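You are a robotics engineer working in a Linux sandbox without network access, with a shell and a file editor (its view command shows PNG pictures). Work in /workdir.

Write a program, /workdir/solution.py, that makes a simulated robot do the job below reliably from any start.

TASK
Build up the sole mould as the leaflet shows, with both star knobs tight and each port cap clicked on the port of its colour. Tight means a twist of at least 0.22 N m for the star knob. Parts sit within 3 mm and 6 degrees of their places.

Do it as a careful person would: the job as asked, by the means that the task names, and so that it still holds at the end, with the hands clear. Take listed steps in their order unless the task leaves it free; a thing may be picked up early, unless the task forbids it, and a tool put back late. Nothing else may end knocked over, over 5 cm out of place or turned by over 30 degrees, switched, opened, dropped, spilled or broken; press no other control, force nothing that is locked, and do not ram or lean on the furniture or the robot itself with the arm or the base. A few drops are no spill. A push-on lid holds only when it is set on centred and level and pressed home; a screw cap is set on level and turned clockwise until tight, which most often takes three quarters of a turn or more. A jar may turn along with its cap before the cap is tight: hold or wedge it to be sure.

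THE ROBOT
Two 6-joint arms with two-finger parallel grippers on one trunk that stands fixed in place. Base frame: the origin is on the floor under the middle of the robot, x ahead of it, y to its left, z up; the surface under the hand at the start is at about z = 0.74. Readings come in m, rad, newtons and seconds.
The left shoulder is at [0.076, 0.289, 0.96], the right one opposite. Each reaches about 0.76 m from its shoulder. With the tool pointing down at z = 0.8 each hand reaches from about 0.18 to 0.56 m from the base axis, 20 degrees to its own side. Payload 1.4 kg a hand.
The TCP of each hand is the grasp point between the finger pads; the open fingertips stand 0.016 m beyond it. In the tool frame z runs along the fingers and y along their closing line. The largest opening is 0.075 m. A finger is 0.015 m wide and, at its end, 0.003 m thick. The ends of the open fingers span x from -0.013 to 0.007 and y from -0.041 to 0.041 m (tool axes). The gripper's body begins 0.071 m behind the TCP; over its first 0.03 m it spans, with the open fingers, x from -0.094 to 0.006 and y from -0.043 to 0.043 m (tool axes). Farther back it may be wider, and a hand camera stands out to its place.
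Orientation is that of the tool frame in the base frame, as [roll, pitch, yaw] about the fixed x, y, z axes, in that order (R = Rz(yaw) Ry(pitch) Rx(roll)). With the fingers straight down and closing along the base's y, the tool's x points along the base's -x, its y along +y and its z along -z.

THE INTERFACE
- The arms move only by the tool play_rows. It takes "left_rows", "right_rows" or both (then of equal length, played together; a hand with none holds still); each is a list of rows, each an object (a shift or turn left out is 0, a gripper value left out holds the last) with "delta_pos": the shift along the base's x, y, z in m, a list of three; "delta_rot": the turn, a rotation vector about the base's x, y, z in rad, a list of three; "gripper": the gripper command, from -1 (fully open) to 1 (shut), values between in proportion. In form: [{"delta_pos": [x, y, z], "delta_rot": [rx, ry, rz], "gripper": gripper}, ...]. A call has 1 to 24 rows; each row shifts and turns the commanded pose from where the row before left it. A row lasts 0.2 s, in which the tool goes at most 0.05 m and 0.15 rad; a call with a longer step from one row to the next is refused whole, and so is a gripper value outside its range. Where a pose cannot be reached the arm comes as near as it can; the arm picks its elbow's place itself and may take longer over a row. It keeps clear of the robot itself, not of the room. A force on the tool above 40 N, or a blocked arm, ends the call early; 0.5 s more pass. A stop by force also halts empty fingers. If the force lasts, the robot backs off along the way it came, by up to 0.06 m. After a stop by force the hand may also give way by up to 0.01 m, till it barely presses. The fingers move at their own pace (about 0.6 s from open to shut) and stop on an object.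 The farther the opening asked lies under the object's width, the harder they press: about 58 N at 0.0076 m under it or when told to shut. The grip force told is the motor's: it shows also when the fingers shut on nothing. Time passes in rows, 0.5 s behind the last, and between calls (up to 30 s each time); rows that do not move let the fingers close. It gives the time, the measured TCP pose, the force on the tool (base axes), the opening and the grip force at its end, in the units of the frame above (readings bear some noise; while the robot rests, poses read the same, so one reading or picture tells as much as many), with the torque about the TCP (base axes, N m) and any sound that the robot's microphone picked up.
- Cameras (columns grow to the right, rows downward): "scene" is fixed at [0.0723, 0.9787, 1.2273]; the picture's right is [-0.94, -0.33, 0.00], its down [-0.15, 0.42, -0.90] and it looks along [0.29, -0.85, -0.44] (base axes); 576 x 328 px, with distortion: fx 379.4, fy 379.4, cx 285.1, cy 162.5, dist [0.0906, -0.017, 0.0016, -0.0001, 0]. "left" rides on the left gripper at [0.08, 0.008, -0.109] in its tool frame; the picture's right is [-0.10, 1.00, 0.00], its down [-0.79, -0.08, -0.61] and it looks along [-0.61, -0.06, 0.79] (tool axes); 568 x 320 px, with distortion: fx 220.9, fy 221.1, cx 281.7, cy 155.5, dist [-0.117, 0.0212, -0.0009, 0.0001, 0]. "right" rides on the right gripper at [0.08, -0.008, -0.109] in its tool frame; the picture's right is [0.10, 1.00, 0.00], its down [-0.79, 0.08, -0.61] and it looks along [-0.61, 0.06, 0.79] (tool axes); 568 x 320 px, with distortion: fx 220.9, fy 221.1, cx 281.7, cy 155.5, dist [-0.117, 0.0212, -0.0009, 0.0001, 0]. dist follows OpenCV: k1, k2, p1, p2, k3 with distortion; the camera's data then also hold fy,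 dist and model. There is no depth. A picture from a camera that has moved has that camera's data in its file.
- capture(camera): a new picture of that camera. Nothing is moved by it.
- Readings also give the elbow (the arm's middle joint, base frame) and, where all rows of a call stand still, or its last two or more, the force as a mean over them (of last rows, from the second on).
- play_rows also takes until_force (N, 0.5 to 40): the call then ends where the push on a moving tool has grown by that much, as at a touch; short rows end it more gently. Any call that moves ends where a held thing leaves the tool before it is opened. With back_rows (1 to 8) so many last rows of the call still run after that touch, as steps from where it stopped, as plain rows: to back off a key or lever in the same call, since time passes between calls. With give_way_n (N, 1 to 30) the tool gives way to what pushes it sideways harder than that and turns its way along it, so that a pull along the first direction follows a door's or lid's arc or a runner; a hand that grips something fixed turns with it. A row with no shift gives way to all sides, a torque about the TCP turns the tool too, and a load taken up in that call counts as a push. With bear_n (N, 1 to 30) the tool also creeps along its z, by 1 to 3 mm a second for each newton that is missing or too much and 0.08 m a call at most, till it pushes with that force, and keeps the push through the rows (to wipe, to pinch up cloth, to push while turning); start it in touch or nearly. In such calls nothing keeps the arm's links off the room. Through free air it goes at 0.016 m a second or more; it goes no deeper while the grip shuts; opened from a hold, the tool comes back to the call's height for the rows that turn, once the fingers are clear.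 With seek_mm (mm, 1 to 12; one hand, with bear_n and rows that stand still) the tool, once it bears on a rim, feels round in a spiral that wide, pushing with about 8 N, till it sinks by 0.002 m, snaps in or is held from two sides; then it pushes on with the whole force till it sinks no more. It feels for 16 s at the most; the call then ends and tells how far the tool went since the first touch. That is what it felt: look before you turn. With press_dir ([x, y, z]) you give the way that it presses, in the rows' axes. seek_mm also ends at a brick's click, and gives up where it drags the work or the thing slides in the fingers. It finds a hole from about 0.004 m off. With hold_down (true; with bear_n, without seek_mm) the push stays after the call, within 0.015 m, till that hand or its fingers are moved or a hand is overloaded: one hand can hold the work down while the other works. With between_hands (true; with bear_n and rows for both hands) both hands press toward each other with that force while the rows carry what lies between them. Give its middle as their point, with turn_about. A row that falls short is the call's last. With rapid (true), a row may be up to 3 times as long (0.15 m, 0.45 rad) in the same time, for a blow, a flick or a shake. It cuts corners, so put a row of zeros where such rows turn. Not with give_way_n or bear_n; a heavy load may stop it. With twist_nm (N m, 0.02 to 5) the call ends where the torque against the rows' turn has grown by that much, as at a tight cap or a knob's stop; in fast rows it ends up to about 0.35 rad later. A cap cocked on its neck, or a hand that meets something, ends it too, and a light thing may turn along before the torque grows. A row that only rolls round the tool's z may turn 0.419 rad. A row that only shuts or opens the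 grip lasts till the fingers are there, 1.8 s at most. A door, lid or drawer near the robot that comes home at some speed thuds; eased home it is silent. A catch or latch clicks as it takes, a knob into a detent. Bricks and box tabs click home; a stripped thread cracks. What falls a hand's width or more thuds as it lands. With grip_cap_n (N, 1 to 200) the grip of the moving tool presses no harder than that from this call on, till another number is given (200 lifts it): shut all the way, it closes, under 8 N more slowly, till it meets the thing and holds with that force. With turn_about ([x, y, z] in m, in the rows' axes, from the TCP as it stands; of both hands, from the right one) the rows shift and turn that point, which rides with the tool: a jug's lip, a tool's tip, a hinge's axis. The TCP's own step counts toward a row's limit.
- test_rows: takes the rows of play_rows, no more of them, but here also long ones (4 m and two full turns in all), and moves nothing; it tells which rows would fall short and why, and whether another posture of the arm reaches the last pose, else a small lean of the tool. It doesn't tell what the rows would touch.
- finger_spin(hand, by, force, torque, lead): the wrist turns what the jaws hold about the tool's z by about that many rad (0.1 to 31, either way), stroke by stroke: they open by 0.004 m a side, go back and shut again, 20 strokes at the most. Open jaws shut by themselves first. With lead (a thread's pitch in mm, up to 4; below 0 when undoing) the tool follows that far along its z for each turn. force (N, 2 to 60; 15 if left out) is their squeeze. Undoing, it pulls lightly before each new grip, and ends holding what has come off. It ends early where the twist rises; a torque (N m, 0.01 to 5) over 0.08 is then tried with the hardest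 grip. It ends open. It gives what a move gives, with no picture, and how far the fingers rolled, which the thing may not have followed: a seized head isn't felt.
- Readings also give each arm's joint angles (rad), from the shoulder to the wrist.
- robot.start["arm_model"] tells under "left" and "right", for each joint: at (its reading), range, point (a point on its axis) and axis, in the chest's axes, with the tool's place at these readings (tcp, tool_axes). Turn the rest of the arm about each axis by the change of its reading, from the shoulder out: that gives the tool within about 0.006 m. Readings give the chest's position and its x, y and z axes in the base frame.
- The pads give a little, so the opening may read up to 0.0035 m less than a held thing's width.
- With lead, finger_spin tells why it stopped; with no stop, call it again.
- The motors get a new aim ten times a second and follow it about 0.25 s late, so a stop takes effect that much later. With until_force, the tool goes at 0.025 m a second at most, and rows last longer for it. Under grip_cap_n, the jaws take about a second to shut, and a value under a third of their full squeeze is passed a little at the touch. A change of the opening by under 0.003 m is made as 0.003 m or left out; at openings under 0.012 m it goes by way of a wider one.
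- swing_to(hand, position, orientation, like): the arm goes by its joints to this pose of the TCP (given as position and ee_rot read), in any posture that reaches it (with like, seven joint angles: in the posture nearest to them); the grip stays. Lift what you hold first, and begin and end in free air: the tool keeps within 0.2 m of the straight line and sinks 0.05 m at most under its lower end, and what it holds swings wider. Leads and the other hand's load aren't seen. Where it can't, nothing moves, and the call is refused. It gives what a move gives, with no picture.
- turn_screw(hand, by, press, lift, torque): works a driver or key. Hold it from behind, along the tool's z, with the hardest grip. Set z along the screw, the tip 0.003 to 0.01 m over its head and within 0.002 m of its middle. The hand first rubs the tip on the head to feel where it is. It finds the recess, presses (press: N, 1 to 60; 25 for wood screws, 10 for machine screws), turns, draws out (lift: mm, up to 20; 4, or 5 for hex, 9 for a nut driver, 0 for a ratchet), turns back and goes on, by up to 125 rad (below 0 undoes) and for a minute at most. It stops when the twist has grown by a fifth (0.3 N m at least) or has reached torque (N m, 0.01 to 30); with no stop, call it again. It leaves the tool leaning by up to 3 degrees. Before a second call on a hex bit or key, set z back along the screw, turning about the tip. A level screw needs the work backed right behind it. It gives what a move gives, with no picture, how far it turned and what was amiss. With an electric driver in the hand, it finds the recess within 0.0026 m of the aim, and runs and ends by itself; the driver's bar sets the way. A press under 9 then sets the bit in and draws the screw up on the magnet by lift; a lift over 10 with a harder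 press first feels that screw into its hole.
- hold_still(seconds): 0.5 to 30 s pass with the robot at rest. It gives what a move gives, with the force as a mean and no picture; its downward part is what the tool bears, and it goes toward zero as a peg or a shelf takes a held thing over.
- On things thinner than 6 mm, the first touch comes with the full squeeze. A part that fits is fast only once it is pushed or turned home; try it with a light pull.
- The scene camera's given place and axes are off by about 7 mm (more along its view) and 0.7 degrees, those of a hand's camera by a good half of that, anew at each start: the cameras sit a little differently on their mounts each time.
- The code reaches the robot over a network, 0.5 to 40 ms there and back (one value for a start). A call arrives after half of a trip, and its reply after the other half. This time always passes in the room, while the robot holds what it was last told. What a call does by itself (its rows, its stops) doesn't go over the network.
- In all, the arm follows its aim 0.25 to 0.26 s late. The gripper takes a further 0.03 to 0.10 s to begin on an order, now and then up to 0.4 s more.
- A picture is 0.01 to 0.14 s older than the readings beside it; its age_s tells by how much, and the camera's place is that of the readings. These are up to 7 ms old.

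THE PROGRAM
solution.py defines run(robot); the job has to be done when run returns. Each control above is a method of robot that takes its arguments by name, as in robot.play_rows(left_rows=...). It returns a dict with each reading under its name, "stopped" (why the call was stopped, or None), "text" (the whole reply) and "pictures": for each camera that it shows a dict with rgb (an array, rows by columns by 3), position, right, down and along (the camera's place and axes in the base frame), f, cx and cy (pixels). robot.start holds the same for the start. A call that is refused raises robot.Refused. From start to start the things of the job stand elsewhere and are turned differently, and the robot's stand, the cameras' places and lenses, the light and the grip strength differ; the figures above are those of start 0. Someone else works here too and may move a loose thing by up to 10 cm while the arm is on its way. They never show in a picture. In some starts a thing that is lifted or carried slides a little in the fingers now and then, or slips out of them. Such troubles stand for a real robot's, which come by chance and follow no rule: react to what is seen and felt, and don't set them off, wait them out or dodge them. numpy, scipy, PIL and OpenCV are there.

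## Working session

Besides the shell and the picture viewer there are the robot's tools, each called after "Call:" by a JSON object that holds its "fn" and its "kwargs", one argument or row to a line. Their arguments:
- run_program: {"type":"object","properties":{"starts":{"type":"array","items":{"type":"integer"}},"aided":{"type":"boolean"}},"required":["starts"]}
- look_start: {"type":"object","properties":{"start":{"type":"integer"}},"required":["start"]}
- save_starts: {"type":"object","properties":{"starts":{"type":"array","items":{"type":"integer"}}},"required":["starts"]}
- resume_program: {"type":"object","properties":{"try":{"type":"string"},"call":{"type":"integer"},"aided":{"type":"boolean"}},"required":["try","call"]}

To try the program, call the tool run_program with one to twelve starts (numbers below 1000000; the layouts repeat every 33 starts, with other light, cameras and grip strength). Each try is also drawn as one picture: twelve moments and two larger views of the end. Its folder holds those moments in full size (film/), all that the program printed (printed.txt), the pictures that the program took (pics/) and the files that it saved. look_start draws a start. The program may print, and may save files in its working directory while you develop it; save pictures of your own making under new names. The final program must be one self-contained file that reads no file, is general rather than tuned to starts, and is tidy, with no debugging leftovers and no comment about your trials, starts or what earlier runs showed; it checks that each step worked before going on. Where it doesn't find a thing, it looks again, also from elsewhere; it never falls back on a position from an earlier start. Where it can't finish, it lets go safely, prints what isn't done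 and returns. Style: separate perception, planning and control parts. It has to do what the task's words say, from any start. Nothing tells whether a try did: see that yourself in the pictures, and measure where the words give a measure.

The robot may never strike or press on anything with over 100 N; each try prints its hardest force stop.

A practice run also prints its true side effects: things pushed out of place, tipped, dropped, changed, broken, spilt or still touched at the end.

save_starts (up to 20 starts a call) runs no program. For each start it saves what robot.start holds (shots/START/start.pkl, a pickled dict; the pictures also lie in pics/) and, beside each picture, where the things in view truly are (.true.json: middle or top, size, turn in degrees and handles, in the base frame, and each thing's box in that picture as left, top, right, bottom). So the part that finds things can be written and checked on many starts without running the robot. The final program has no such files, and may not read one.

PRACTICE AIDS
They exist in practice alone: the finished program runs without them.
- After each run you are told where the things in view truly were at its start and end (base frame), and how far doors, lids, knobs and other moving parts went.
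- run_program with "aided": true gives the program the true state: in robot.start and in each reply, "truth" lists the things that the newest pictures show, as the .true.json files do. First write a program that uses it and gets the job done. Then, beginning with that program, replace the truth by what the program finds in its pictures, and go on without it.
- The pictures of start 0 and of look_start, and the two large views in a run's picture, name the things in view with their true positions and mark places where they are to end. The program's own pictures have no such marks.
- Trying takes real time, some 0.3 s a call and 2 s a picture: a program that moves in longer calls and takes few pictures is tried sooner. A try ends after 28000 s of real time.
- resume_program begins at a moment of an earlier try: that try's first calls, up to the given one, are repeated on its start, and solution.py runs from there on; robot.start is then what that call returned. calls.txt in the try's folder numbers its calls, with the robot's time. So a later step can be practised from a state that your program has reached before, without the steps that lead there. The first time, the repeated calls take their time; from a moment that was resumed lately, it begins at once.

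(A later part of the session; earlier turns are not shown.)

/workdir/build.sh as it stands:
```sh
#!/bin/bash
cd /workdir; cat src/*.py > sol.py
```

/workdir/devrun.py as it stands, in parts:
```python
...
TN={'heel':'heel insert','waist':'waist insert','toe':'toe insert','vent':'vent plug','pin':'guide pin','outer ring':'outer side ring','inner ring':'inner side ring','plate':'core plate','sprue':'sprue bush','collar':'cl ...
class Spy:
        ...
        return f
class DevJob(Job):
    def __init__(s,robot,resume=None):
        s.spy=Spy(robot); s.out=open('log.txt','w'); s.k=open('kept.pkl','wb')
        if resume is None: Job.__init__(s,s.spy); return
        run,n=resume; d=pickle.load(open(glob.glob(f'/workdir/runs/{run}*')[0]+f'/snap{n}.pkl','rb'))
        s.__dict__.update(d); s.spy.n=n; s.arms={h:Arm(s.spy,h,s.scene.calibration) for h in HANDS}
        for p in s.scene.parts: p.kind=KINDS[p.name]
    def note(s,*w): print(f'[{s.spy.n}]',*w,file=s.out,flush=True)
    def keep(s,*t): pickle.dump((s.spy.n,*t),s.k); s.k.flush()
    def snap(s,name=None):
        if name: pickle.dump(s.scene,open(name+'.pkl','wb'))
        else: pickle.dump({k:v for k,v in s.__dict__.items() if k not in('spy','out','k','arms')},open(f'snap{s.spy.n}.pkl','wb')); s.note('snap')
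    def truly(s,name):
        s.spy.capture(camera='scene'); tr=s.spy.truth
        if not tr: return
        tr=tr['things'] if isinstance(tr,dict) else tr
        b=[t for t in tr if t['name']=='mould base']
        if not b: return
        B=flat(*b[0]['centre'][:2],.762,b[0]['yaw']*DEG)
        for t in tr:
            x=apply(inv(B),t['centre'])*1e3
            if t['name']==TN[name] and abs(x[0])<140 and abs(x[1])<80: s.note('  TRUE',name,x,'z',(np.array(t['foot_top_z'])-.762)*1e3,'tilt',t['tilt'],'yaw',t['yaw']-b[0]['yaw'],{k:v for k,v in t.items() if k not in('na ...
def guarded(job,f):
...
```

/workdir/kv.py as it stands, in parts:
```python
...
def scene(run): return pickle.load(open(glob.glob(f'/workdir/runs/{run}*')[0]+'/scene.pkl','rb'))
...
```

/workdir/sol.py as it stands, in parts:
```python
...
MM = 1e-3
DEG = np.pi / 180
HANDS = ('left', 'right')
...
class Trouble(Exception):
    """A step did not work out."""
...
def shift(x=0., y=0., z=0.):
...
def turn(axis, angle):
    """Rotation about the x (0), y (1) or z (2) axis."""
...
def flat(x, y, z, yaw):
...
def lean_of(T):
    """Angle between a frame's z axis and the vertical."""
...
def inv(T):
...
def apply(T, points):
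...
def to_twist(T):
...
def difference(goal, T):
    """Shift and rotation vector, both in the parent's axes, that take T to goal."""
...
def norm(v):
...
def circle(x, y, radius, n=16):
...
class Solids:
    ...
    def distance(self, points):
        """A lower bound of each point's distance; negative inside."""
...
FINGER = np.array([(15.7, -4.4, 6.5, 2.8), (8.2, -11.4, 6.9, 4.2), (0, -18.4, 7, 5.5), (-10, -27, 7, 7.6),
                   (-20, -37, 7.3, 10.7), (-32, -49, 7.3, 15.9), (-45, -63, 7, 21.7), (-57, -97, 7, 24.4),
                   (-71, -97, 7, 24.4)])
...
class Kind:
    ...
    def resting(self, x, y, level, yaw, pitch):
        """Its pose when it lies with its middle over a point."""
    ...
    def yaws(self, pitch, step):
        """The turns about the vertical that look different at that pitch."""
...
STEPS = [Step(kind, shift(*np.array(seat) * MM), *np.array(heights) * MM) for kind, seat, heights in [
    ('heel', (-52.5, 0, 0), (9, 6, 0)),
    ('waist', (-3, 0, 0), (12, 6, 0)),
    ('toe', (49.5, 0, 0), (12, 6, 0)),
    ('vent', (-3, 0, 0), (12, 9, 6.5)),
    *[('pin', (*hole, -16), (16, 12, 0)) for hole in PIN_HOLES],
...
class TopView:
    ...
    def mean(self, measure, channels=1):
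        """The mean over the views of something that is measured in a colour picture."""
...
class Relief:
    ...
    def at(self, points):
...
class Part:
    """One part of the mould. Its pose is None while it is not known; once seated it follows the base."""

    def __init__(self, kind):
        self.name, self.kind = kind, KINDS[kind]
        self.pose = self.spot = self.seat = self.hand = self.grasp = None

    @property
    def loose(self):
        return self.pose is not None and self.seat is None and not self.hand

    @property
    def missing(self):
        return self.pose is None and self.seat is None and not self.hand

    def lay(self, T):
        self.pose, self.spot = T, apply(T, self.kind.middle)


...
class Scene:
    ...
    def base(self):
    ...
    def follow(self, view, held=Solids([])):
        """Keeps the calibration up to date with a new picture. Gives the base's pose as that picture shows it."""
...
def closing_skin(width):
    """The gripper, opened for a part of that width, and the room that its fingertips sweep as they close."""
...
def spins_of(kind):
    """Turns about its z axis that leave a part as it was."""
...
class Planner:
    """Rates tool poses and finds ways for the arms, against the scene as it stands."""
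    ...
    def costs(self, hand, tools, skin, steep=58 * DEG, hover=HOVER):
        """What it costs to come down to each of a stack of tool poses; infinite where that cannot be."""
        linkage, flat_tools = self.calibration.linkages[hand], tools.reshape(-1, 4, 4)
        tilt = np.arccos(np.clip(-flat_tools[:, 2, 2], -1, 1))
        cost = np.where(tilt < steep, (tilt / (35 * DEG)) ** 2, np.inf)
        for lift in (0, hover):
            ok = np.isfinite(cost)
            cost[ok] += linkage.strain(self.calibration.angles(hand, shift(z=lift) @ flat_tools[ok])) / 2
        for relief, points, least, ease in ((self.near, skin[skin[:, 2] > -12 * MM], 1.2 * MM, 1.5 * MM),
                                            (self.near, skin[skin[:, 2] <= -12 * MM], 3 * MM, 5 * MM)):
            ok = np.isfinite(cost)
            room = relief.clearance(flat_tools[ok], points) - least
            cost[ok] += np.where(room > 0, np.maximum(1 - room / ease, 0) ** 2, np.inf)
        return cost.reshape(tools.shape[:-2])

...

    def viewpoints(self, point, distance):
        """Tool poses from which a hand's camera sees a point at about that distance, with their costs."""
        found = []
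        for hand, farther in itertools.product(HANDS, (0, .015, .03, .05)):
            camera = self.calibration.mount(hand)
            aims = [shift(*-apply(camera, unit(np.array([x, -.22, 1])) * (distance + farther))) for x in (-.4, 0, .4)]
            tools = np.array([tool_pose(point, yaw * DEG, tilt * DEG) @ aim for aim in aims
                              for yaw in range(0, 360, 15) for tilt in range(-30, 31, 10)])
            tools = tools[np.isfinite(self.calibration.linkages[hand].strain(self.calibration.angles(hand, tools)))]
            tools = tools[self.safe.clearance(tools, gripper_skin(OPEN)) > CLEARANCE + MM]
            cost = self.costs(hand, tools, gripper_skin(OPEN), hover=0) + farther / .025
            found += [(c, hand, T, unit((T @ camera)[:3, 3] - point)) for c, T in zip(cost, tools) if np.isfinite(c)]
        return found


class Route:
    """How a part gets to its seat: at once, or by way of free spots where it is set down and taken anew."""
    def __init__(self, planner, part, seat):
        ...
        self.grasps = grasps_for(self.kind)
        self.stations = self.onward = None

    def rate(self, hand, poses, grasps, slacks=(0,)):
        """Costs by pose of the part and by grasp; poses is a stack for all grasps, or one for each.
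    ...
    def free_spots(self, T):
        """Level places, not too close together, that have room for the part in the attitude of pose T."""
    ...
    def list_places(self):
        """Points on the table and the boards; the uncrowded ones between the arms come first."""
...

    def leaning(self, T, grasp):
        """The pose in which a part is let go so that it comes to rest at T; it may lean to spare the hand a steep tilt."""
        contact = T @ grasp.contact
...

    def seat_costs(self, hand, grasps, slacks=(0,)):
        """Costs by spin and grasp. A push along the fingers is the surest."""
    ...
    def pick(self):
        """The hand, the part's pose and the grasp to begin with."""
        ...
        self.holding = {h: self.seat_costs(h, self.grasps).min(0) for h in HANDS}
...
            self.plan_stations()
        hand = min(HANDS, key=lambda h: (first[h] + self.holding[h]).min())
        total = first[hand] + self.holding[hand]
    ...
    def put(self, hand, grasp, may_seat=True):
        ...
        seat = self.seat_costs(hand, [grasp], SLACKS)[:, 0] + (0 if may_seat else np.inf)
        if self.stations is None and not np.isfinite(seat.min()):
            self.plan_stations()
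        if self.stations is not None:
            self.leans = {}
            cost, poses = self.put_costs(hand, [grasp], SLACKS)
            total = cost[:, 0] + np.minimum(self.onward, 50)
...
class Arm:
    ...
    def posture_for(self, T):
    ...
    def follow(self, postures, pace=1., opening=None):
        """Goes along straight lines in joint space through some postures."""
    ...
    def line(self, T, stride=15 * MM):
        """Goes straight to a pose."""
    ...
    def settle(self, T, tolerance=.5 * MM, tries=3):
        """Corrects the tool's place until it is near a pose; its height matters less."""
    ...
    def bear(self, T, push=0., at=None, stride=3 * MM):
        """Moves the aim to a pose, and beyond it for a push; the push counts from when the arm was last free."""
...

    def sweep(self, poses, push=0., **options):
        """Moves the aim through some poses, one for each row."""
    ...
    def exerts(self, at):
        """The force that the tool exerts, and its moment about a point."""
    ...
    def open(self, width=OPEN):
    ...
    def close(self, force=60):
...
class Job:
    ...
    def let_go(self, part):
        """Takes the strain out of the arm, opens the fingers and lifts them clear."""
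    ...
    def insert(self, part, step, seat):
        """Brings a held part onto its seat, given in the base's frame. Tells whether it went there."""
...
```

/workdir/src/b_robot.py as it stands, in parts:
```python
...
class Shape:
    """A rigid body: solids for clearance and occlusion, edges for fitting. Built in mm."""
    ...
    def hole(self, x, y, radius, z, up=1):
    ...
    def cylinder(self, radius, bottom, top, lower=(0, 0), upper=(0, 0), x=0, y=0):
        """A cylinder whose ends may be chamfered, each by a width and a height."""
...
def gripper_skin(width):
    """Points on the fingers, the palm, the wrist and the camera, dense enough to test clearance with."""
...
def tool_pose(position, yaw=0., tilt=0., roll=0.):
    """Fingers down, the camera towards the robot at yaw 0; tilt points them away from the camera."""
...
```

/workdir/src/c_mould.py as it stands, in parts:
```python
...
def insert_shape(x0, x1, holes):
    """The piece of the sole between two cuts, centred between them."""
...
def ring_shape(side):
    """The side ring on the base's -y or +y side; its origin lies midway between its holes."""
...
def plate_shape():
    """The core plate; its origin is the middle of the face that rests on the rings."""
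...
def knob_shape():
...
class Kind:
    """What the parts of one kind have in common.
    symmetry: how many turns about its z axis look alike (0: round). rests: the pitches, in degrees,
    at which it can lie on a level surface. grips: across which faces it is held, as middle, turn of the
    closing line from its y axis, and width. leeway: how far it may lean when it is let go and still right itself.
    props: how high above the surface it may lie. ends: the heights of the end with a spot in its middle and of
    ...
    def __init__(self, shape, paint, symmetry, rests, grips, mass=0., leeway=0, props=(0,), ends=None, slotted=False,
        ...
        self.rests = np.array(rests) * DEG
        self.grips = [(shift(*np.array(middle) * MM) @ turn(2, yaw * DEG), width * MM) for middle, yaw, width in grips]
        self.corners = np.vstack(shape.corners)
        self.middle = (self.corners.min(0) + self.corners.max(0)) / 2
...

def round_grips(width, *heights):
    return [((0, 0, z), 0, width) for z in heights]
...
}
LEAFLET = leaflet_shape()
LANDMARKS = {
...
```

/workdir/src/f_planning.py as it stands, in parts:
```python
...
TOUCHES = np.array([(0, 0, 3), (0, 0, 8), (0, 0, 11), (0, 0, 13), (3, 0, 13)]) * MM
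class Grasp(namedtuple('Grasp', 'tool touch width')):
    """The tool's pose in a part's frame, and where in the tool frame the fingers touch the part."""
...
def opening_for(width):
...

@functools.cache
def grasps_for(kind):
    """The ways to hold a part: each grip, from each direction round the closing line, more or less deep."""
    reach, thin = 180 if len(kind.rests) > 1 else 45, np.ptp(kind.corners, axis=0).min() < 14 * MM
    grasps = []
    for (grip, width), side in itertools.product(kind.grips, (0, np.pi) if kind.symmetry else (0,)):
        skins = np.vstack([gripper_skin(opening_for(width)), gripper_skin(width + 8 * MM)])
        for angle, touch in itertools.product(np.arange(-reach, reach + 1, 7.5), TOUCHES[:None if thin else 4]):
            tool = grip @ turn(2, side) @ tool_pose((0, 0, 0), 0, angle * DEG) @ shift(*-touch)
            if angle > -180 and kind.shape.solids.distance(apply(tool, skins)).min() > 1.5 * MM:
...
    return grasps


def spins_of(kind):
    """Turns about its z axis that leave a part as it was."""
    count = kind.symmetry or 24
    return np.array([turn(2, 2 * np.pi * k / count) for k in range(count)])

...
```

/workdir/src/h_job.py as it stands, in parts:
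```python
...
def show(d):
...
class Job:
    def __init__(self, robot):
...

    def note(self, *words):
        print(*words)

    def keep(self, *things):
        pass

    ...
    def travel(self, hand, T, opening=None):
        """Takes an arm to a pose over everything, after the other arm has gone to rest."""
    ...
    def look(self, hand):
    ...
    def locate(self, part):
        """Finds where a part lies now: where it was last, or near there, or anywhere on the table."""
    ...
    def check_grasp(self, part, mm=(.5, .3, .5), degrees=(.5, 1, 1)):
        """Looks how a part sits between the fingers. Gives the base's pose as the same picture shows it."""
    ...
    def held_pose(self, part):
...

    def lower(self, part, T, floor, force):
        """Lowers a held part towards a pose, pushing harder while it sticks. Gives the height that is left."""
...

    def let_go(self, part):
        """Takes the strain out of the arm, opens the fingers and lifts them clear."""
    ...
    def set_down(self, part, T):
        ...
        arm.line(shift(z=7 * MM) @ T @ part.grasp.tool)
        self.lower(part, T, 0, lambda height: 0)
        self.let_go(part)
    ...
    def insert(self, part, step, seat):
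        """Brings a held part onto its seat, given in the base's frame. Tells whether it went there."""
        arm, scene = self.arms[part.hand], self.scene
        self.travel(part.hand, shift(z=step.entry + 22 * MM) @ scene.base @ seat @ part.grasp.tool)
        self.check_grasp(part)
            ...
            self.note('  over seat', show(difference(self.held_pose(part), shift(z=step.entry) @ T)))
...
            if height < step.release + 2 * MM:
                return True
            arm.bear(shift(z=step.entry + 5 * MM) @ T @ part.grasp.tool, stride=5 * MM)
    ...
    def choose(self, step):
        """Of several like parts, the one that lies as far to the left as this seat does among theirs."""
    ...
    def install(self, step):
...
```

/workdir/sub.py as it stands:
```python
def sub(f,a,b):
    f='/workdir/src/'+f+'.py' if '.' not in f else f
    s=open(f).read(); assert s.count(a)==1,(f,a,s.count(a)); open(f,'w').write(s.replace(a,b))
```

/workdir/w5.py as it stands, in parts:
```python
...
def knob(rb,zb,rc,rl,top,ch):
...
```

View /workdir/v/a.png

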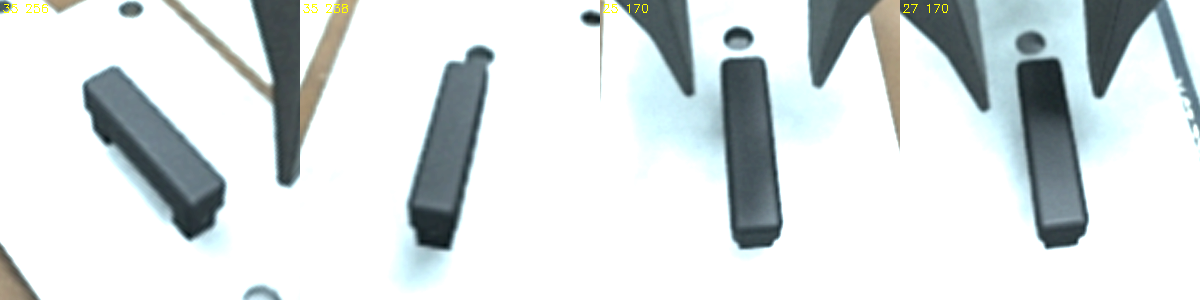

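```bash
cd /workdir; export OMP_NUM_THREADS=1 OPENBLAS_NUM_THREADS=1; cat > /tmp/e1.py <<'EOF'
import sys; sys.path.insert(0,'/workdir')
from sub import sub
s=open('/workdir/src/c_mould.py').read()
a=s.index("def round_grips"); b=s.index("LEAFLET = ")
s=s[:a]+'''def round_grips(width, heights, length=None):
    """Grips across a round part at some heights, and from end to end."""
    return [((0, 0, z), 'y', width) for z in heights] + ([((0, 0, length / 2), 'z', length)] if length else [])


def cap_kind(colour):
    shape = Shape().cylinder(8.85, 0, 23.2, upper=(.6, .6)).hole(0, 0, 4.85, 0, -1)
    return Kind(shape, colour, 0, (0, 90, 180), round_grips(17.7, (13, 17), 23.2), leeway=18, ends=(0, 23.2, 6.8))


KINDS = {
    'heel': Kind(insert_shape(-76.5, -28.5, [(-62, 0, 3.4), (-40, 0, 3.4)]), 'metal', 1, (0,),
                 [((9, 0, 7), 'y', 44.5), ((.7, -1, 7), 'x', 46.5)], slotted=True),
    'waist': Kind(insert_shape(-27.5, 21.5, [(-18, 0, 3.4), (-3, 0, 7.35), (12, 0, 3.4)]), 'metal', 1, (0,),
                  [((0, -.3, 7), 'y', 52), ((0, 0, 7), 'x', 49)], slotted=True),
    'toe': Kind(insert_shape(22.5, 76.5, [(34, 3, 3.4), (60, 3, 3.4)]), 'metal', 1, (0,),
                [((-13, .4, 7), 'y', 57), ((-.6, 4, 7), 'x', 52.8)], slotted=True),
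    'vent': Kind(Shape().cylinder(6.95, 0, 13.2, (1, 1), (.5, .5)).rim(circle(0, 0, 3.6, 10), 13.2, 99), 'brass', 0, (0, 90, 180),
                 round_grips(13.8, (4, 7, 10), 13.2), leeway=22, ends=(13.2, 0, 5.2)),
    'pin': Kind(Shape().cylinder(5, 0, 58, (1.3, 2), (1.5, 3)), 'steel', 0, (0, 90), round_grips(10, (34, 44), 58)),
    'outer ring': Kind(ring_shape(-1), 'metal', 1, (0,), [((0, 1.7, 19), 'y', 29.5)], mass=.45),
    'inner ring': Kind(ring_shape(1), 'metal', 1, (0,), [((0, -2, 19), 'y', 30)], mass=.45),
    'plate': Kind(plate_shape(), 'metal', 1, (0,), [((0, 0, 28), 'y', 15.6), ((-9.2, 0, 28), 'x', 60.5)],
                  mass=.6, painted=slice(2), props=(5, 0)),
    'sprue': Kind(Shape().cylinder(5.9, 0, 8, (1.8, 1.8)).cylinder(12, 8, 22).hole(0, 0, 7, 22), 'brass', 0, (0, 90, 180),
                  round_grips(24, (12, 15)) + [((4, 0, 11), 'z', 22)], leeway=8),
    'collar': Kind(Shape().cylinder(11.9, 0, 8).hole(0, 0, 4.65, 8).hole(0, 0, 4.65, 0, -1), 'slate', 0, (0, 90),
                   round_grips(24, (5, 6)) + [((8, 0, 4), 'z', 8)], leeway=30),
    'knob': Kind(knob_shape(), 'black', 5, (0, 58, 90, 180), [((.95, 0, 18), 'x', 34.1), ((2, 0, 18), 'y', 35), ((3, 0, 12.5), 'z', 25)],
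                 leeway=12, painted=slice(1, None)),
    'red cap': cap_kind('red'),
    'blue cap': cap_kind('blue'),
}
'''+s[b:]
open('/workdir/src/c_mould.py','w').write(s)
sub('c_mould',"""grips: across which faces it is held, as middle, turn of the
    closing line from its y axis, and width.""","""grips: across which faces it is held, as middle, axis of the
    closing line, and width.""")
sub('c_mould',"""        self.grips = [(shift(*np.array(middle) * MM) @ turn(2, yaw * DEG), width * MM) for middle, yaw, width in grips]
""","""        lines = {'x': turn(2, np.pi / 2), 'y': np.eye(4), 'z': turn(0, np.pi / 2)}
        self.grips = [(shift(*np.array(middle) * MM) @ lines[axis], width * MM) for middle, axis, width in grips]
""")
s=open('/workdir/src/f_planning.py').read()
a=s.index("@functools.cache"); b=s.index("def spins_of")
s=s[:a]+'''@functools.cache
def grasps_for(kind):
    """The ways to hold a part: each grip, from each direction round the closing line, more or less deep."""
    tumbles, grasps = len(kind.rests) > 1, []
    for grip, width in kind.grips:
        endwise = abs(grip[2, 1]) > .5
        angles = np.arange(-165, 181, 15) if endwise else np.arange(-172.5, 181, 7.5) if tumbles else np.arange(-45, 46, 7.5)
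        if endwise and not kind.symmetry:
            angles = (-90, -30, 0, 30, 90)
        skins = np.vstack([gripper_skin(opening_for(width)), gripper_skin(width + 8 * MM)])
        for side, angle, touch in itertools.product((0, np.pi) if kind.symmetry or endwise else (0,), angles, TOUCHES):
            tool = grip @ turn(2, side) @ tool_pose((0, 0, 0), 0, angle * DEG) @ shift(*-touch)
            if kind.shape.solids.distance(apply(tool, skins)).min() > 1.5 * MM:
                grasps.append(Grasp(tool, touch, width))
    return grasps


'''+s[b:]
open('/workdir/src/f_planning.py','w').write(s)
EOF
python /tmp/e1.py; sed -n '/^class Route/,$p' src/f_planning.py | sed -n '1,5p'
```

```text
class Route:
    """How a part gets to its seat: at once, or by way of free spots where it is set down and taken anew."""

    def __init__(self, planner, part, seat):
        self.planner, self.part, self.kind, self.seat = planner, part, part.kind, seat
```

```bash
cd /workdir; export OMP_NUM_THREADS=1 OPENBLAS_NUM_THREADS=1; cat > /tmp/e1.py <<'EOF'
import sys; sys.path.insert(0,'/workdir')
from sub import sub
s=open('/workdir/src/f_planning.py').read()
a=s.index("    def leaning(self"); b=s.index("    def seat_costs")
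s=s[:a]+'''    def leaning(self, poses, grasps):
        """By pose and grasp, how a part is let go to come to rest in that pose; it may lean to spare the hand a steep tilt."""
        contacts = np.array([g.contact for g in grasps])
        placed = poses[:, None] @ contacts
        tilt = np.arctan2(-placed[..., 2, 0], -placed[..., 2, 2])
        lean = np.sign(tilt) * np.clip(abs(tilt) - 30 * DEG, 0, self.kind.leeway)
        turns = np.tile(np.eye(4), (*lean.shape, 1, 1))
        turns[..., :3, :3] = Rotation.from_rotvec(lean.reshape(-1, 1) * (0, 1, 0)).as_matrix().reshape(*lean.shape, 3, 3)
        leant = placed @ turns @ np.linalg.inv(contacts)
        leant[..., 2, 3] = -(leant[..., 2, :3] @ self.kind.corners.T).min(-1)
        return leant

    def put_costs(self, hand, grasps, slacks=(0,)):
        """For each station and grasp, the cost and the pose of setting the part down there."""
        costs, poses = [], []
        for variants, spots in self.stations:
            options = self.leaning(variants, grasps)
            askew = np.arccos(np.clip((options[..., 2, :3] * variants[:, None, 2, :3]).sum(-1), -1, 1))
            for spot in spots:
                cost = self.rate(hand, shift(*spot) @ options, grasps, slacks) + 3 * askew
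                costs.append(cost.min(0))
                poses.append(shift(*spot) @ options[cost.argmin(0), np.arange(len(grasps))])
        return np.array(costs), np.array(poses)

    def plan_stations(self, pitch):
        """Adds free spots at which the part can rest at that pitch, and finds what it costs to go on from each."""
        kind = self.kind
        self.list_places()
        for yaw in kind.yaws(pitch, 30 * DEG if pitch or kind.symmetry == 1 else np.pi):
            T = kind.resting(0, 0, 0, yaw, pitch)
            self.stations.append((T @ spins_of(kind), self.free_spots(T)[:4 if pitch else 8]))
        poses = [shift(*spot) @ variants for variants, spots in self.stations for spot in spots]
        if not poses:
            raise Trouble('no free spot on the table')
        take = {h: np.array([self.rate(h, T, self.grasps).min(0) for T in poses]) + [g.cost for g in self.grasps] for h in HANDS}
        put = {h: self.put_costs(h, self.grasps)[0] for h in HANDS}
        for _ in range(3):
            self.onward = self.regrasp + np.min([(take[h] + self.holding[h]).min(1) for h in HANDS], 0)
            self.holding = {h: np.minimum(self.holding[h], (put[h] + self.onward[:, None]).min(0)) for h in HANDS}

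'''+s[b:]
open('/workdir/src/f_planning.py','w').write(s)
sub('f_planning',"        self.stations = self.onward = None\n","        self.stations, self.onward = [], None\n")
sub('f_planning',"""        if min((first[h] + self.holding[h]).min() for h in HANDS) > self.regrasp + 1:
            self.plan_stations()
""","""        for stops, pitch in enumerate((0, np.pi / 2) if lean_of(self.part.pose) > 45 * DEG else (0,), 1):
            if min((first[h] + self.holding[h]).min() for h in HANDS) > stops * (self.regrasp + 1.5):
                self.plan_stations(pitch)
""")
sub('f_planning',"""        if self.stations is None and not np.isfinite(seat.min()):
            self.plan_stations()
        if self.stations is not None:
            self.leans = {}
""","""        if not self.stations and not np.isfinite(seat.min()):
            self.plan_stations(0)
        if self.stations:
""")
sub('f_planning',"        cost = np.where(tilt < steep, (tilt / (35 * DEG)) ** 2, np.inf)\n","""        roll = abs(flat_tools[:, 2, 1])
        cost = np.where((tilt < steep) & (roll < .4), (tilt / (35 * DEG)) ** 2 + 2 * roll, np.inf)
""")
EOF
python /tmp/e1.py; ./build.sh; python - <<'EOF'
from sol import *
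print({k:len(grasps_for(v)) for k,v in KINDS.items()})
EOF
(python rt.py 021_start0 021_start1 021_start3 021_start4 2 5 6 > /tmp/a.txt 2>&1 &  python rt.py 15 17 18 23 26 29 31 32 > /tmp/b.txt 2>&1; wait); cat /tmp/a.txt /tmp/b.txt | grep -v '^   -\?[0-9\[]' | grep -v "| [rl] [67]\.[0-9] d[0-9]* t[-0-9]* -> \[[^|]*| [rl] [0-9.]* d[0-9]* t[-0-9]* -> SEAT"
```

```text
{'heel': 260, 'waist': 256, 'toe': 260, 'vent': 770, 'pin': 530, 'outer ring': 108, 'inner ring': 110, 'plate': 250, 'sprue': 530, 'collar': 530, 'knob': 1200, 'red cap': 530, 'blue cap': 530}
021_start0
021_start1
021_start3
   blue cap [ 615. -141.  749.] lean 90 4s | r 10.5 d13 t30 -> [360.   6.] t0 | l 5.8 d13 t52 -> SEAT t-38
021_start4
2
5
   plate MISSING
6
   vent [469.  42. 744.] lean 1 1s | l 7.7 d13 t38 -> SEAT t38
   blue cap [ 522. -148.  756.] lean 90 4s | r 9.4 d11 t-0 -> [370. -72.] t0 | l 5.8 d13 t52 -> SEAT t-38
15
   sprue [ 622. -251.  752.] lean 90 4s | r 10.6 d8 t23 -> [ 356. -170.] t23 | l 5.7 d13 t52 -> SEAT t-38
17
18
   blue cap [ 484. -241.  757.] lean 90 4s | r 9.7 d13 t15 -> [360. -94.] t-0 | l 5.8 d13 t52 -> SEAT t-38
23
   red cap [ 593. -203.  749.] lean 90 4s | r 10.2 d13 t30 -> [360. -94.] t0 | l 5.8 d13 t52 -> SEAT t-38
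   blue cap [ 474. -257.  756.] lean 90 4s | r 11.8 d11 t0 -> [ 344. -110.] t0 | l 8.3 d11 t-38 -> [346. -20.] t34 | l 1.8 d8 t23 -> SEAT t23
26
   sprue [ 648. -130.  752.] lean 180 4s | r 12.7 d11 t53 -> [355. -69.] t-30 | l 5.7 d13 t52 -> SEAT t-38
29
   red cap [ 316. -245.  757.] lean 90 4s | r 9.6 d11 t-0 -> [344. -50.] t0 | l 6.1 d13 t52 -> SEAT t-38
31
   heel MISSING
   collar [660. -30. 744.] lean 0 1s | r 10.6 d13 t45 -> [368.   0.] t30 | l 2.3 d13 t-15 -> SEAT t-15
   red cap [459. -51. 756.] lean 90 3s | l 9.5 d13 t30 -> [366.  -1.] t-42 | l 2.7 d8 t30 -> SEAT t30
32
```

```bash
cd /workdir; export OMP_NUM_THREADS=1 OPENBLAS_NUM_THREADS=1; cat > /tmp/e1.py <<'EOF'
import sys; sys.path.insert(0,'/workdir')
from sub import sub
s=open('/workdir/src/h_job.py').read()
a=s.index("    def lower(self"); b=s.index("    def let_go")
s=s[:a]+s[b:]
open('/workdir/src/h_job.py','w').write(s)
sub('g_control',"""    def sweep(self""","""    def lower(self, T, at, force, floor=-np.inf):
        \"\"\"Lowers the tool towards a pose, or to a floor above it. Gives the height that is left, measured at a point.

        While it sticks it pushes harder, up to the force that a function allows at that height.
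        \"\"\"
        point, push = apply(inv(T), at), 0
        height = apply(self.tool, point)[2] - at[2]
        while height > floor + MM:
            stopped = self.bear(shift(z=max(height - 7 * MM, floor - MM, -3 * MM)) @ T, push, at)
            before, height = height, apply(self.tool, point)[2] - at[2]
            self.note(f'    lower {push:.0f} N', show(difference(self.tool @ shift(*point), T @ shift(*point))), stopped or self.exerts(at)[2].round(1), self.reply['text'].count('click') or '')
            if stopped or before - height < MM and push >= force(height):
                break
            push += (2 + push / 4) * (before - height < MM)
        return height

    def sweep(self""")
sub('g_control',"""    @property
    def posture(self):""","""    def note(self, *words):
        self.robot.note(*words)

    @property
    def posture(self):""")
sub('h_job',"self.lower(part, T, 0, lambda height: 0)","arm.lower(T @ part.grasp.tool, apply(T, kind.middle), lambda height: 0)")
sub('h_job',"""            height = self.lower(part, T, step.release, lambda height: 0 if height < 0 else 15 if MM < height < step.engaged else 4)
            if height < step.release + 2 * MM:
""","""            height = arm.lower(T @ part.grasp.tool, apply(T, part.kind.middle),
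                               lambda height: 0 if height < 0 else 12 if heavy and MM < height < step.engaged else 4, step.release or -np.inf)
            if height < (3 * MM if heavy else step.engaged):
""")
sub('h_job',"""        arm, scene = self.arms[part.hand], self.scene
        self.travel(part.hand, shift(z=step.entry + 22""","""        arm, scene, heavy = self.arms[part.hand], self.scene, part.kind.mass > 0
        self.travel(part.hand, shift(z=step.entry + 22""")
sub('devrun.py',"class DevJob(Job):\n    def __init__(s,robot,resume=None):\n        s.spy=Spy(robot);","class DevJob(Job):\n    def __init__(s,robot,resume=None):\n        s.spy=Spy(robot); s.spy.note=s.note;")
sub('devrun.py',"for p in s.scene.parts: p.kind=KINDS[p.name]","for p in s.scene.parts: p.kind=KINDS[p.name]; p.grasp=None")
sub('devrun.py',"    def truly(s,name):","""    def check_grasp(s,part,*a):
        r=Job.check_grasp(s,part,*a); tr=s.spy.truth
        if tr:
            tr=tr['things'] if isinstance(tr,dict) else tr; T=s.held_pose(part); m=apply(T,part.kind.middle)
            c=[t for t in tr if t['name']==TN[part.name] and norm(t['centre']-m)<.04]; b=[t for t in tr if t['name']=='mould base']
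            if b: s.spy.true_base=flat(*b[0]['centre'][:2],.762,b[0]['yaw']*DEG)
            B=s.spy.__dict__.get('true_base')
            if c and B is not None:
                t=min(c,key=lambda t:norm(t['centre']-m)); x=apply(s.scene.base@inv(B),t['centre'])
                s.note('      true-est (tool axes)',s.arms[part.hand].tool[:3,:3].T@(x-m)*1e3,'tilt',t['tilt'],'est',round(lean_of(T)/DEG,1))
        return r
    def truly(s,name):""")
sub('f_planning',"    def viewpoints(self","""    def poke(self, point, opening):
        \"\"\"The hand and the tool pose with which to set the fingertips on a point.\"\"\"
        tips = [(tilt, (FINGER[0, 2 if tilt > 0 else 1] if tilt else FINGER[0, 1:3].mean(), 0, FINGER[0, 0])) for tilt in range(-10, 41, 10)]
        tools = np.array([tool_pose(point, yaw * DEG, tilt * DEG) @ shift(*-np.array(tip) * MM) for yaw in range(0, 360, 15) for tilt, tip in tips])
        costs = {hand: self.costs(hand, shift(z=6 * MM) @ tools, gripper_skin(opening), hover=25 * MM) for hand in HANDS}
        hand = min(HANDS, key=lambda hand: costs[hand].min())
        if not np.isfinite(costs[hand].min()):
            raise Trouble('no room for the fingertips')
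        return hand, tools[costs[hand].argmin()]

    def viewpoints(self""")
EOF
python /tmp/e1.py; ./build.sh; cat > solution.py <<'EOF'
import sys; sys.path.insert(0,'/workdir')
from devrun import *
def run(robot):
    job=DevJob(robot,('021_start0',660))
    def f():
        for st in STEPS[12:14]:
            job.install(st); job.truly(st.kind); job.snap()
        st=STEPS[14]; part=job.choose(st); scene=job.scene
        while True:
            job.locate(part); route=Route(Planner(scene,part),part,scene.base@st.seat); hand,T,grasp=route.pick(); job.note(hand,route.total)
            job.take(part,hand,T,grasp); at,T=route.put(hand,part.grasp)
            if at: break
            job.set_down(part,T)
        seat=st.seat@inv(route.seat)@T; arm=job.arms[hand]
        job.travel(hand,shift(z=.03)@scene.base@seat@part.grasp.tool); job.check_grasp(part)
        arm.line(shift(z=.016)@scene.base@seat@part.grasp.tool,5*MM); T=job.check_grasp(part)@seat
        arm.settle(shift(z=.0105)@T@part.grasp.tool,.4*MM,4)
        h=arm.lower(T@part.grasp.tool,apply(T,part.kind.middle),lambda h:4); job.note('h',h,arm.posture*100); job.truly('knob')
        arm.bear(arm.tool)
        for k in range(3):
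            r=job.spy.finger_spin(hand=hand,by=12.,force=15,torque=.3,lead=1.25); arm.reply=r; job.note(r['text'][-600:].replace('\n',' ')); job.note(show(difference(job.held_pose(part),T))); job.truly('knob')
            job.keep('spin','knob',[job.look(hand)],T)
    guarded(job,f)
EOF
```

```text
(no output)
```

Call:
{"fn": "resume_program", "kwargs": {
  "try": "runs/021_start0",
  "call": 660,
  "aided": true
}}

```text
start 0: the program ran to its end; ended at 1078 s after 116 calls; force stops 0; side effects: md core is still touched; md knob1 is still touched; picture: runs/022_start0/film.png
truly, at the start (base frame, m): mould base middle [0.417, 0.159, 0.775], turned 19.0 degrees; outer side ring middle [0.284, 0.432, 0.76], turned -91.0 degrees; inner side ring middle [0.357, 0.485, 0.76], turned 86.0 degrees; core plate middle [0.474, 0.429, 0.774], turned -91.0 degrees; heel insert middle [0.256, -0.055, 0.754], turned -180.0 degrees; waist insert middle [0.312, -0.15, 0.754], turned -90.0 degrees; toe insert middle [0.314, -0.248, 0.754], turned -139.0 degrees; vent plug middle [0.351, -0.025, 0.755], turned 126.0 degrees; guide pin middle [0.515, -0.05, 0.777], turned -90.0 degrees; guide pin middle [0.515, -0.092, 0.777], turned -90.0 degrees; guide pin middle [0.515, -0.134, 0.777], turned -90.0 degrees; guide pin middle [0.515, -0.176, 0.777], turned -90.0 degrees; sprue bush middle [0.515, -0.235, 0.765], turned -90.0 degrees; clamp collar middle [0.385, -0.098, 0.752], turned -90.0 degrees; clamp collar middle [0.567, -0.186, 0.744], turned -56.0 degrees; star knob middle [0.435, -0.024, 0.76], turned 116.0 degrees
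truly, at the end (base frame, m): mould base middle [0.417, 0.159, 0.775], turned 19.0 degrees; outer side ring middle [0.427, 0.133, 0.774], turned 19.0 degrees; inner side ring middle [0.408, 0.185, 0.774], turned 19.0 degrees; core plate middle [0.417, 0.16, 0.8], turned 19.0 degrees; guide pin middle [0.479, 0.225, 0.775], turned -40.0 degrees; guide pin middle [0.328, 0.173, 0.775], turned -60.0 degrees; guide pin middle [0.506, 0.146, 0.775], turned -33.0 degrees; guide pin middle [0.355, 0.093, 0.775], turned -25.0 degrees; sprue bush middle [0.464, 0.176, 0.797], turned -125.0 degrees; clamp collar middle [0.524, 0.196, 0.798], turned 164.0 degrees; clamp collar middle [0.31, 0.122, 0.798], turned -51.0 degrees; star knob middle [0.435, -0.023, 0.76], turned 117.0 degrees; star knob middle [0.311, 0.122, 0.822], turned -52.0 degrees; red port cap middle [0.252, -0.166, 0.757], turned 179.0 degrees; blue port cap middle [0.455, -0.246, 0.757], turned 162.0 degrees; mould plate board middle [0.394, 0.43, 0.75], turned -91.0 degrees
```

```bash
cd /workdir; cut -c1-420 runs/022_start0/log.txt | grep -v "inspect\|before\|at grasp"
```

```text
[665] collar right cost 1.8 tilt 15 touch [ 3.  0. 13.]
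[674]   width 0.0212 0.024
[676]   in hand 0.74 p0.00 e0.0 [ 0.9  0.2  0.1 -0.2  0.1  0.2] base [-1.1 -0.   0.9  0.1  0.1  0.1]
[676]       true-est (tool axes) [-1.  -1.   0.1] tilt 1 est 1.0
[678]   in hand 0.82 p0.01 e0.0 [-0.   0.  -0.  -0.   0.1  0. ] base [ 0.3 -0.1 -0.2 -0.  -0.  -0. ]
[678]       true-est (tool axes) [ 1.1 -0.7 -1.2] tilt 0 est 0.4
[680]   in hand 0.79 p0.03 e0.0 [ 0. -0. -0. -0.  0.  0.] base [-1.   0.5 -0.6  0.   0.1  0.1]
[680]       true-est (tool axes) [-0.6 -1.1 -0.9] tilt 1 est 0.8
[684]   over seat [-1.7 -0.7  0.8 -0.3  0.1  0. ]
[685]     lower 0 N [ 0.1  1.1 15.9  0.2 -0.1 -0. ] -3.5 
[686]     lower 2 N [-0.4  1.2 15.1  0.3 -0.2  0.2] -4.2 
[687]     lower 4 N [ 0.7  0.2 14.8  0.3 -0.2  0.2] -6.4 
[690]   in hand 0.71 p0.01 e0.0 [-0. -0.  0.  0.  0. -0.] base [ 0.9 -0.6  0.1 -0.1 -0.1 -0.1]
[690]       true-est (tool axes) [ 1.9 -0.1 -1.3] tilt 1 est 0.4
[694]   over seat [ 0.4  0.3  4.9  0.  -0.2 -0.1]
[695]     lower 0 N [ 1.3  1.4 15.5  0.2 -0.3 -0. ] -1.2 
[696]     lower 0 N [ 1.3  0.4 10.2  0.2 -0.2 -0. ] -0.6 
[697]     lower 0 N [ 1.3  0.7  4.5  0.2 -0.2 -0. ] -0.7 
[698]     lower 0 N [ 0.9  1.1 -0.4  0.2 -0.2 -0. ] -1.1 
[699]     lower 0 N [ 0.9  1.  -0.5  0.2 -0.2 -0. ] -1.2 
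[703]   on seat 0.81 paint 0.09 ends 0.0 height 0.7
[704]   TRUE collar [-112.3   -0.5   36. ] z [32. 41.] tilt 1 yaw -69.0 {'size': [0.024, 0.024, 0.008]}
[704] snap
[709] collar left cost 0.7 tilt 0 touch [ 0.  0. 13.]
[718]   width 0.0214 0.024
[720]   in hand 0.83 p0.53 e0.0 [-1.6  0.  -0.3  0.3 -1.1  0. ] base [-0.6  0.3 -0.3  0.   0.1  0. ]
[720]       true-est (tool axes) [ 1.3 -0.2 -0.1] tilt 1 est 1.7
[724]   in hand 0.77 p0.40 e0.0 [-0.  -0.  -0.   0.   0.4  0. ] base [ 0.5  0.1 -0.1 -0.  -0.   0.1]
[724]       true-est (tool axes) [ 1.   0.3 -1.4] tilt 2 est 1.2
[726]   in hand 0.77 p0.55 e0.0 [ 0.   0.  -0.1  0.   0.2 -0. ] base [ 0.1 -0.  -0.3  0.   0.  -0. ]
[726]       true-est (tool axes) [ 0.   0.4 -1.2] tilt 1 est 0.5
[730]   over seat [-0.1  0.6  2.   0.1 -0.1  0.1]
[731]     lower 0 N [-1.   0.1 11.8 -0.1  0.2  0.1] -0.1 
[732]     lower 0 N [-0.9 -0.6  5.9 -0.1  0.2  0. ] -0.4 
[733]     lower 0 N [ 0.1  0.4 -0.1 -0.1  0.1  0.1] -0.5 
[734]     lower 0 N [-0.2 -0.7 -1.  -0.1  0.1  0. ] -0.9 
[738]   on seat 0.81 paint 0.91 ends 0.0 height -0.1
[739]   TRUE collar [113.2   0.1  36. ] z [32. 40.] tilt 0 yaw 145.0 {'size': [0.024, 0.024, 0.008]}
[739]   TRUE collar [-112.3   -0.5   36. ] z [32. 41.] tilt 1 yaw -69.0 {'size': [0.024, 0.024, 0.008]}
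[739] snap
[744] right 0.03551568458820432
[751]   width 0.0329 0.035
[753]   in hand 0.82 p0.98 e0.0 [-0.5  0.   0.4  0.2  0.9 -0.1] base None
[753]       true-est (tool axes) [ 1.   0.6 -0.7] tilt 1 est 1.1
[755]   in hand 0.76 p0.98 e0.0 [-0.1  0.   0.  -0.1  0.1  0.1] base [-0.3  0.4  0.  -0.   0.1  0.1]
[755]       true-est (tool axes) [ 0.6  0.1 -0.9] tilt 1 est 0.9
[757]   in hand 0.76 p0.98 e0.0 [ 0.  -0.1  0.  -0.  -0.1 -0.2] base [ 0.1  0.3 -0.1  0.   0.   0. ]
[757]       true-est (tool axes) [ 0.9  0.2 -0.6] tilt 1 est 0.4
[762]     lower 0 N [ 0.6  1.7  8.9  0.3 -0.2  0.2] -5.2 
[763]     lower 2 N [ 0.1 -0.5  7.  -0.2  0.   0.3] -6.0 
[764]     lower 2 N [ 0.4 -0.4  7.1 -0.1 -0.   0.3] -6.7 
[765]     lower 4 N [-0.1 -0.2  6.6 -0.2 -0.2  0.1] -8.7 
[765] h 0.006574911283915741 [ 94.4  92.9 105.6 116.8  -2.  179.1]
[766]   TRUE knob [-112.3   -0.5   60. ] z [47. 74.] tilt 2 yaw -75.0 {'size': [0.034, 0.034, 0.025]}
[768] rip_force: 0.0 left_joint angles: [-0.719, 0.319, 0.0, 1.56, 1.244, 1.621, -0.138] left_elbow: [0.1371, 0.368, 1.211] right_position: [0.3091, 0.1219, 0.8274] right_ee_rot: [-3.095, -0.016, 2.07] right_wrist_force: [-0.8, -0.5, 0.6] right_moment: [0.02, 0.0, 0.21] right_grip_width: 0.0328 right_grip_force: 13.1 right_joint angles: [0.944, 0.923, 0.0, 1.096, 1.159, 1.538, 2.016] right_elbow: [0.195, -0.1129, 1.1
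[768] [  1.5  -0.9  -1.   -0.9   0.9 -12.8]
[769]   TRUE knob [-112.3   -0.5   60. ] z [47. 72.] tilt 0 yaw -76.0 {'size': [0.034, 0.034, 0.025]}
[771] ip_force: 0.1 left_joint angles: [-0.719, 0.318, 0.0, 1.56, 1.244, 1.621, -0.138] left_elbow: [0.1371, 0.368, 1.211] right_position: [0.3091, 0.1207, 0.8186] right_ee_rot: [-3.091, -0.026, 2.065] right_wrist_force: [4.7, 6.5, 0.2] right_moment: [-0.06, 0.04, 0.2] right_grip_width: 0.0311 right_grip_force: 9.3 right_joint angles: [0.939, 0.927, 0.0, 1.127, 1.121, 1.524, 2.016] right_elbow: [0.1961, -0.1132, 1.11
[771] [  1.2  -2.   -9.8  -0.5   1.4 -13. ]
[772]   TRUE knob [-112.3   -0.5   61. ] z [48. 73.] tilt 0 yaw -74.0 {'size': [0.034, 0.034, 0.025]}
[774] ip_force: 0.2 left_joint angles: [-0.719, 0.318, 0.0, 1.56, 1.244, 1.621, -0.136] left_elbow: [0.137, 0.3671, 1.211] right_position: [0.3101, 0.1198, 0.8152] right_ee_rot: [-3.081, -0.037, 2.056] right_wrist_force: [2.7, 3.7, 2.3] right_moment: [-0.02, -0.07, 0.2] right_grip_width: 0.0306 right_grip_force: 14.6 right_joint angles: [0.932, 0.934, 0.0, 1.131, 1.115, 1.511, 2.016] right_elbow: [0.198, -0.1139, 1.1
[774] [  1.7  -2.8 -13.4  -0.4   2.3 -13.5]
[775]   TRUE knob [-112.3   -0.5   60. ] z [47. 73.] tilt 1 yaw -71.0 {'size': [0.034, 0.034, 0.025]}
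```

```bash
cd /workdir; export OMP_NUM_THREADS=1 OPENBLAS_NUM_THREADS=1; cat > /tmp/e1.py <<'EOF'
import sys; sys.path.insert(0,'/workdir')
from sub import sub
sub('f_planning',"    def viewpoints(self","""    def stroke(self, kind, seat):
        \"\"\"The hand and its tool poses, in the seat's frame, for the longest clockwise turn that it can give a knob.\"\"\"
        (grip, width), best = kind.grips[0], (-np.inf, None, None)
        for hand, tilt in itertools.product(HANDS, np.arange(-10, 41, 10) * DEG):
            tools = np.array([tool_pose((0, 0, grip[2, 3]), yaw, tilt) @ shift(z=-5 * MM) for yaw in np.arange(0, -4 * np.pi, -STROKE_STEP)])
            easy = self.costs(hand, seat @ tools, closing_skin(width), hover=15 * MM) < .35 + (tilt / (35 * DEG)) ** 2
            ends = np.flatnonzero(np.diff(np.r_[0, easy, 0])).reshape(-1, 2)
            for first, last in ends:
                if (last - first) * STROKE_STEP - 3 * abs(tilt) > best[0] and last - first > 3:
                    best = (last - first) * STROKE_STEP - 3 * abs(tilt), hand, tools[first:last]
        if best[1] is None:
            raise Trouble('no room to turn the knob')
        return best[1:]

    def viewpoints(self""")
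sub('f_planning',"SLACKS = ","STROKE_STEP = .135\nSLACKS = ")
sub('f_planning',"""        return self.rate(hand, self.seat @ spins_of(self.kind), grasps, slacks) + (slant / (30 * DEG)) ** 2
""","""        turns = (0, -FIRST_TURN / 2, -FIRST_TURN) if self.part.name == 'knob' else (0,)
        costs = [self.rate(hand, self.seat @ turn(2, angle) @ spins_of(self.kind), grasps, slacks) for angle in turns]
        return np.mean(costs, 0) + (slant / (30 * DEG)) ** 2
""")
sub('f_planning',"STROKE_STEP = .135\n","STROKE_STEP = .135\nFIRST_TURN = 70 * DEG           # a knob is turned at least this far before it is first let go\n")
EOF
python /tmp/e1.py; ./build.sh; cat > solution.py <<'EOF'
import sys; sys.path.insert(0,'/workdir')
from devrun import *
def run(robot):
    job=DevJob(robot,('022_start0',739))
    def f():
        st=STEPS[14]; part=job.choose(st); scene=job.scene
        while True:
            job.locate(part); route=Route(Planner(scene,part),part,scene.base@st.seat); hand,T,grasp=route.pick(); job.note(hand,route.total)
            job.take(part,hand,T,grasp); at,T=route.put(hand,part.grasp)
            if at: break
            job.set_down(part,T)
        seat=st.seat@inv(route.seat)@T; arm=job.arms[hand]
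        job.travel(hand,shift(z=.03)@scene.base@seat@part.grasp.tool); job.check_grasp(part)
        arm.line(shift(z=.016)@scene.base@seat@part.grasp.tool,5*MM); T=job.check_grasp(part)@seat
        arm.settle(shift(z=.0105)@T@part.grasp.tool,.4*MM,4)
        h=arm.lower(T@part.grasp.tool,apply(T,part.kind.middle),lambda h:4); job.note('h',h,arm.posture*100); job.truly('knob')
        for k in range(3):
            r=arm.sweep([T@shift(z=h-.002)@turn(2,-(3*k+j)*.135)@part.grasp.tool for j in (1,2,3)],3.)
            job.note(r,show(difference(job.held_pose(part),T)),arm.exerts(T[:3,3])*[1,1,1,100,100,100]); job.truly('knob')
        job.let_go(part); job.truly('knob')
        hand,tools=Planner(scene,part).stroke(part.kind,scene.base@st.seat); arm=job.arms[hand]; job.note(hand,len(tools),np.arccos(-tools[0][2,2]))
        job.travel(hand,shift(z=.04)@scene.base@st.seat@tools[0],.05); S=job.look(hand).base@st.seat; h=.007
        for k in range(14):
            arm.line(S@shift(z=h+.003)@tools[0]); arm.settle(S@shift(z=h)@tools[0],.7*MM); arm.close(15); z0=(inv(S)@arm.tool@inv(tools[0]))[2,3]
            for j in range(1,len(tools),7):
                r=arm.sweep([S@shift(z=h-.001)@t for t in tools[j:j+7]],2.,twist_nm=.25)
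                d=inv(S)@arm.tool@inv(tools[j:j+7][-1]); job.note(k,j,r,show(to_twist(d)),None if r else arm.exerts(S[:3,3])[[2,5]]*[1,100],arm.reply[hand+'_moment'][2],arm.width)
                if r: break
            job.truly('knob')
            if r: break
            h=max(0,h+(d[2,3]-z0)); arm.bear(arm.tool); arm.open(.05); arm.follow([arm.posture_for(S@shift(z=h+.003)@t) for t in tools[::-1]])
        job.snap()
    guarded(job,f)
EOF
```

```text
(no output)
```

Call:
{"fn": "resume_program", "kwargs": {
  "try": "runs/022_start0",
  "call": 739,
  "aided": true
}}

```text
start 0: the program ran to its end; ended at 1174 s after 189 calls; force stops 0; side effects: md knob1 is still touched; picture: runs/023_start0/film.png
truly, at the start (base frame, m): mould base middle [0.417, 0.159, 0.775], turned 19.0 degrees; outer side ring middle [0.284, 0.432, 0.76], turned -91.0 degrees; inner side ring middle [0.357, 0.485, 0.76], turned 86.0 degrees; core plate middle [0.474, 0.429, 0.774], turned -91.0 degrees; heel insert middle [0.256, -0.055, 0.754], turned -180.0 degrees; waist insert middle [0.312, -0.15, 0.754], turned -90.0 degrees; toe insert middle [0.314, -0.248, 0.754], turned -139.0 degrees; vent plug middle [0.351, -0.025, 0.755], turned 126.0 degrees; guide pin middle [0.515, -0.05, 0.777], turned -90.0 degrees; guide pin middle [0.515, -0.092, 0.777], turned -90.0 degrees; guide pin middle [0.515, -0.134, 0.777], turned -90.0 degrees; guide pin middle [0.515, -0.176, 0.777], turned -90.0 degrees; sprue bush middle [0.515, -0.235, 0.765], turned -90.0 degrees; clamp collar middle [0.385, -0.098, 0.752], turned -90.0 degrees; clamp collar middle [0.567, -0.186, 0.744], turned -56.0 degrees; star knob middle [0.435, -0.024, 0.76], turned 116.0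 degrees
truly, at the end (base frame, m): mould base middle [0.417, 0.159, 0.775], turned 19.0 degrees; outer side ring middle [0.427, 0.133, 0.774], turned 19.0 degrees; inner side ring middle [0.408, 0.185, 0.774], turned 19.0 degrees; core plate middle [0.416, 0.159, 0.805], turned 19.0 degrees; guide pin middle [0.328, 0.173, 0.775], turned -60.0 degrees; guide pin middle [0.506, 0.146, 0.775], turned -37.0 degrees; guide pin middle [0.355, 0.093, 0.775], turned -25.0 degrees; sprue bush middle [0.463, 0.176, 0.805], turned -125.0 degrees; clamp collar middle [0.523, 0.196, 0.809], turned 164.0 degrees; clamp collar middle [0.31, 0.122, 0.797], turned -51.0 degrees; star knob middle [0.435, -0.023, 0.76], turned 117.0 degrees; star knob middle [0.31, 0.122, 0.814], turned -10.0 degrees; red port cap middle [0.252, -0.166, 0.757], turned 179.0 degrees; blue port cap middle [0.455, -0.246, 0.757], turned 162.0 degrees; mould parts board middle [0.4, -0.149, 0.751], turned -90.0 degrees; mould plate board middle [0.394, 0.43, 0.75], turned -91.0 degrees
```

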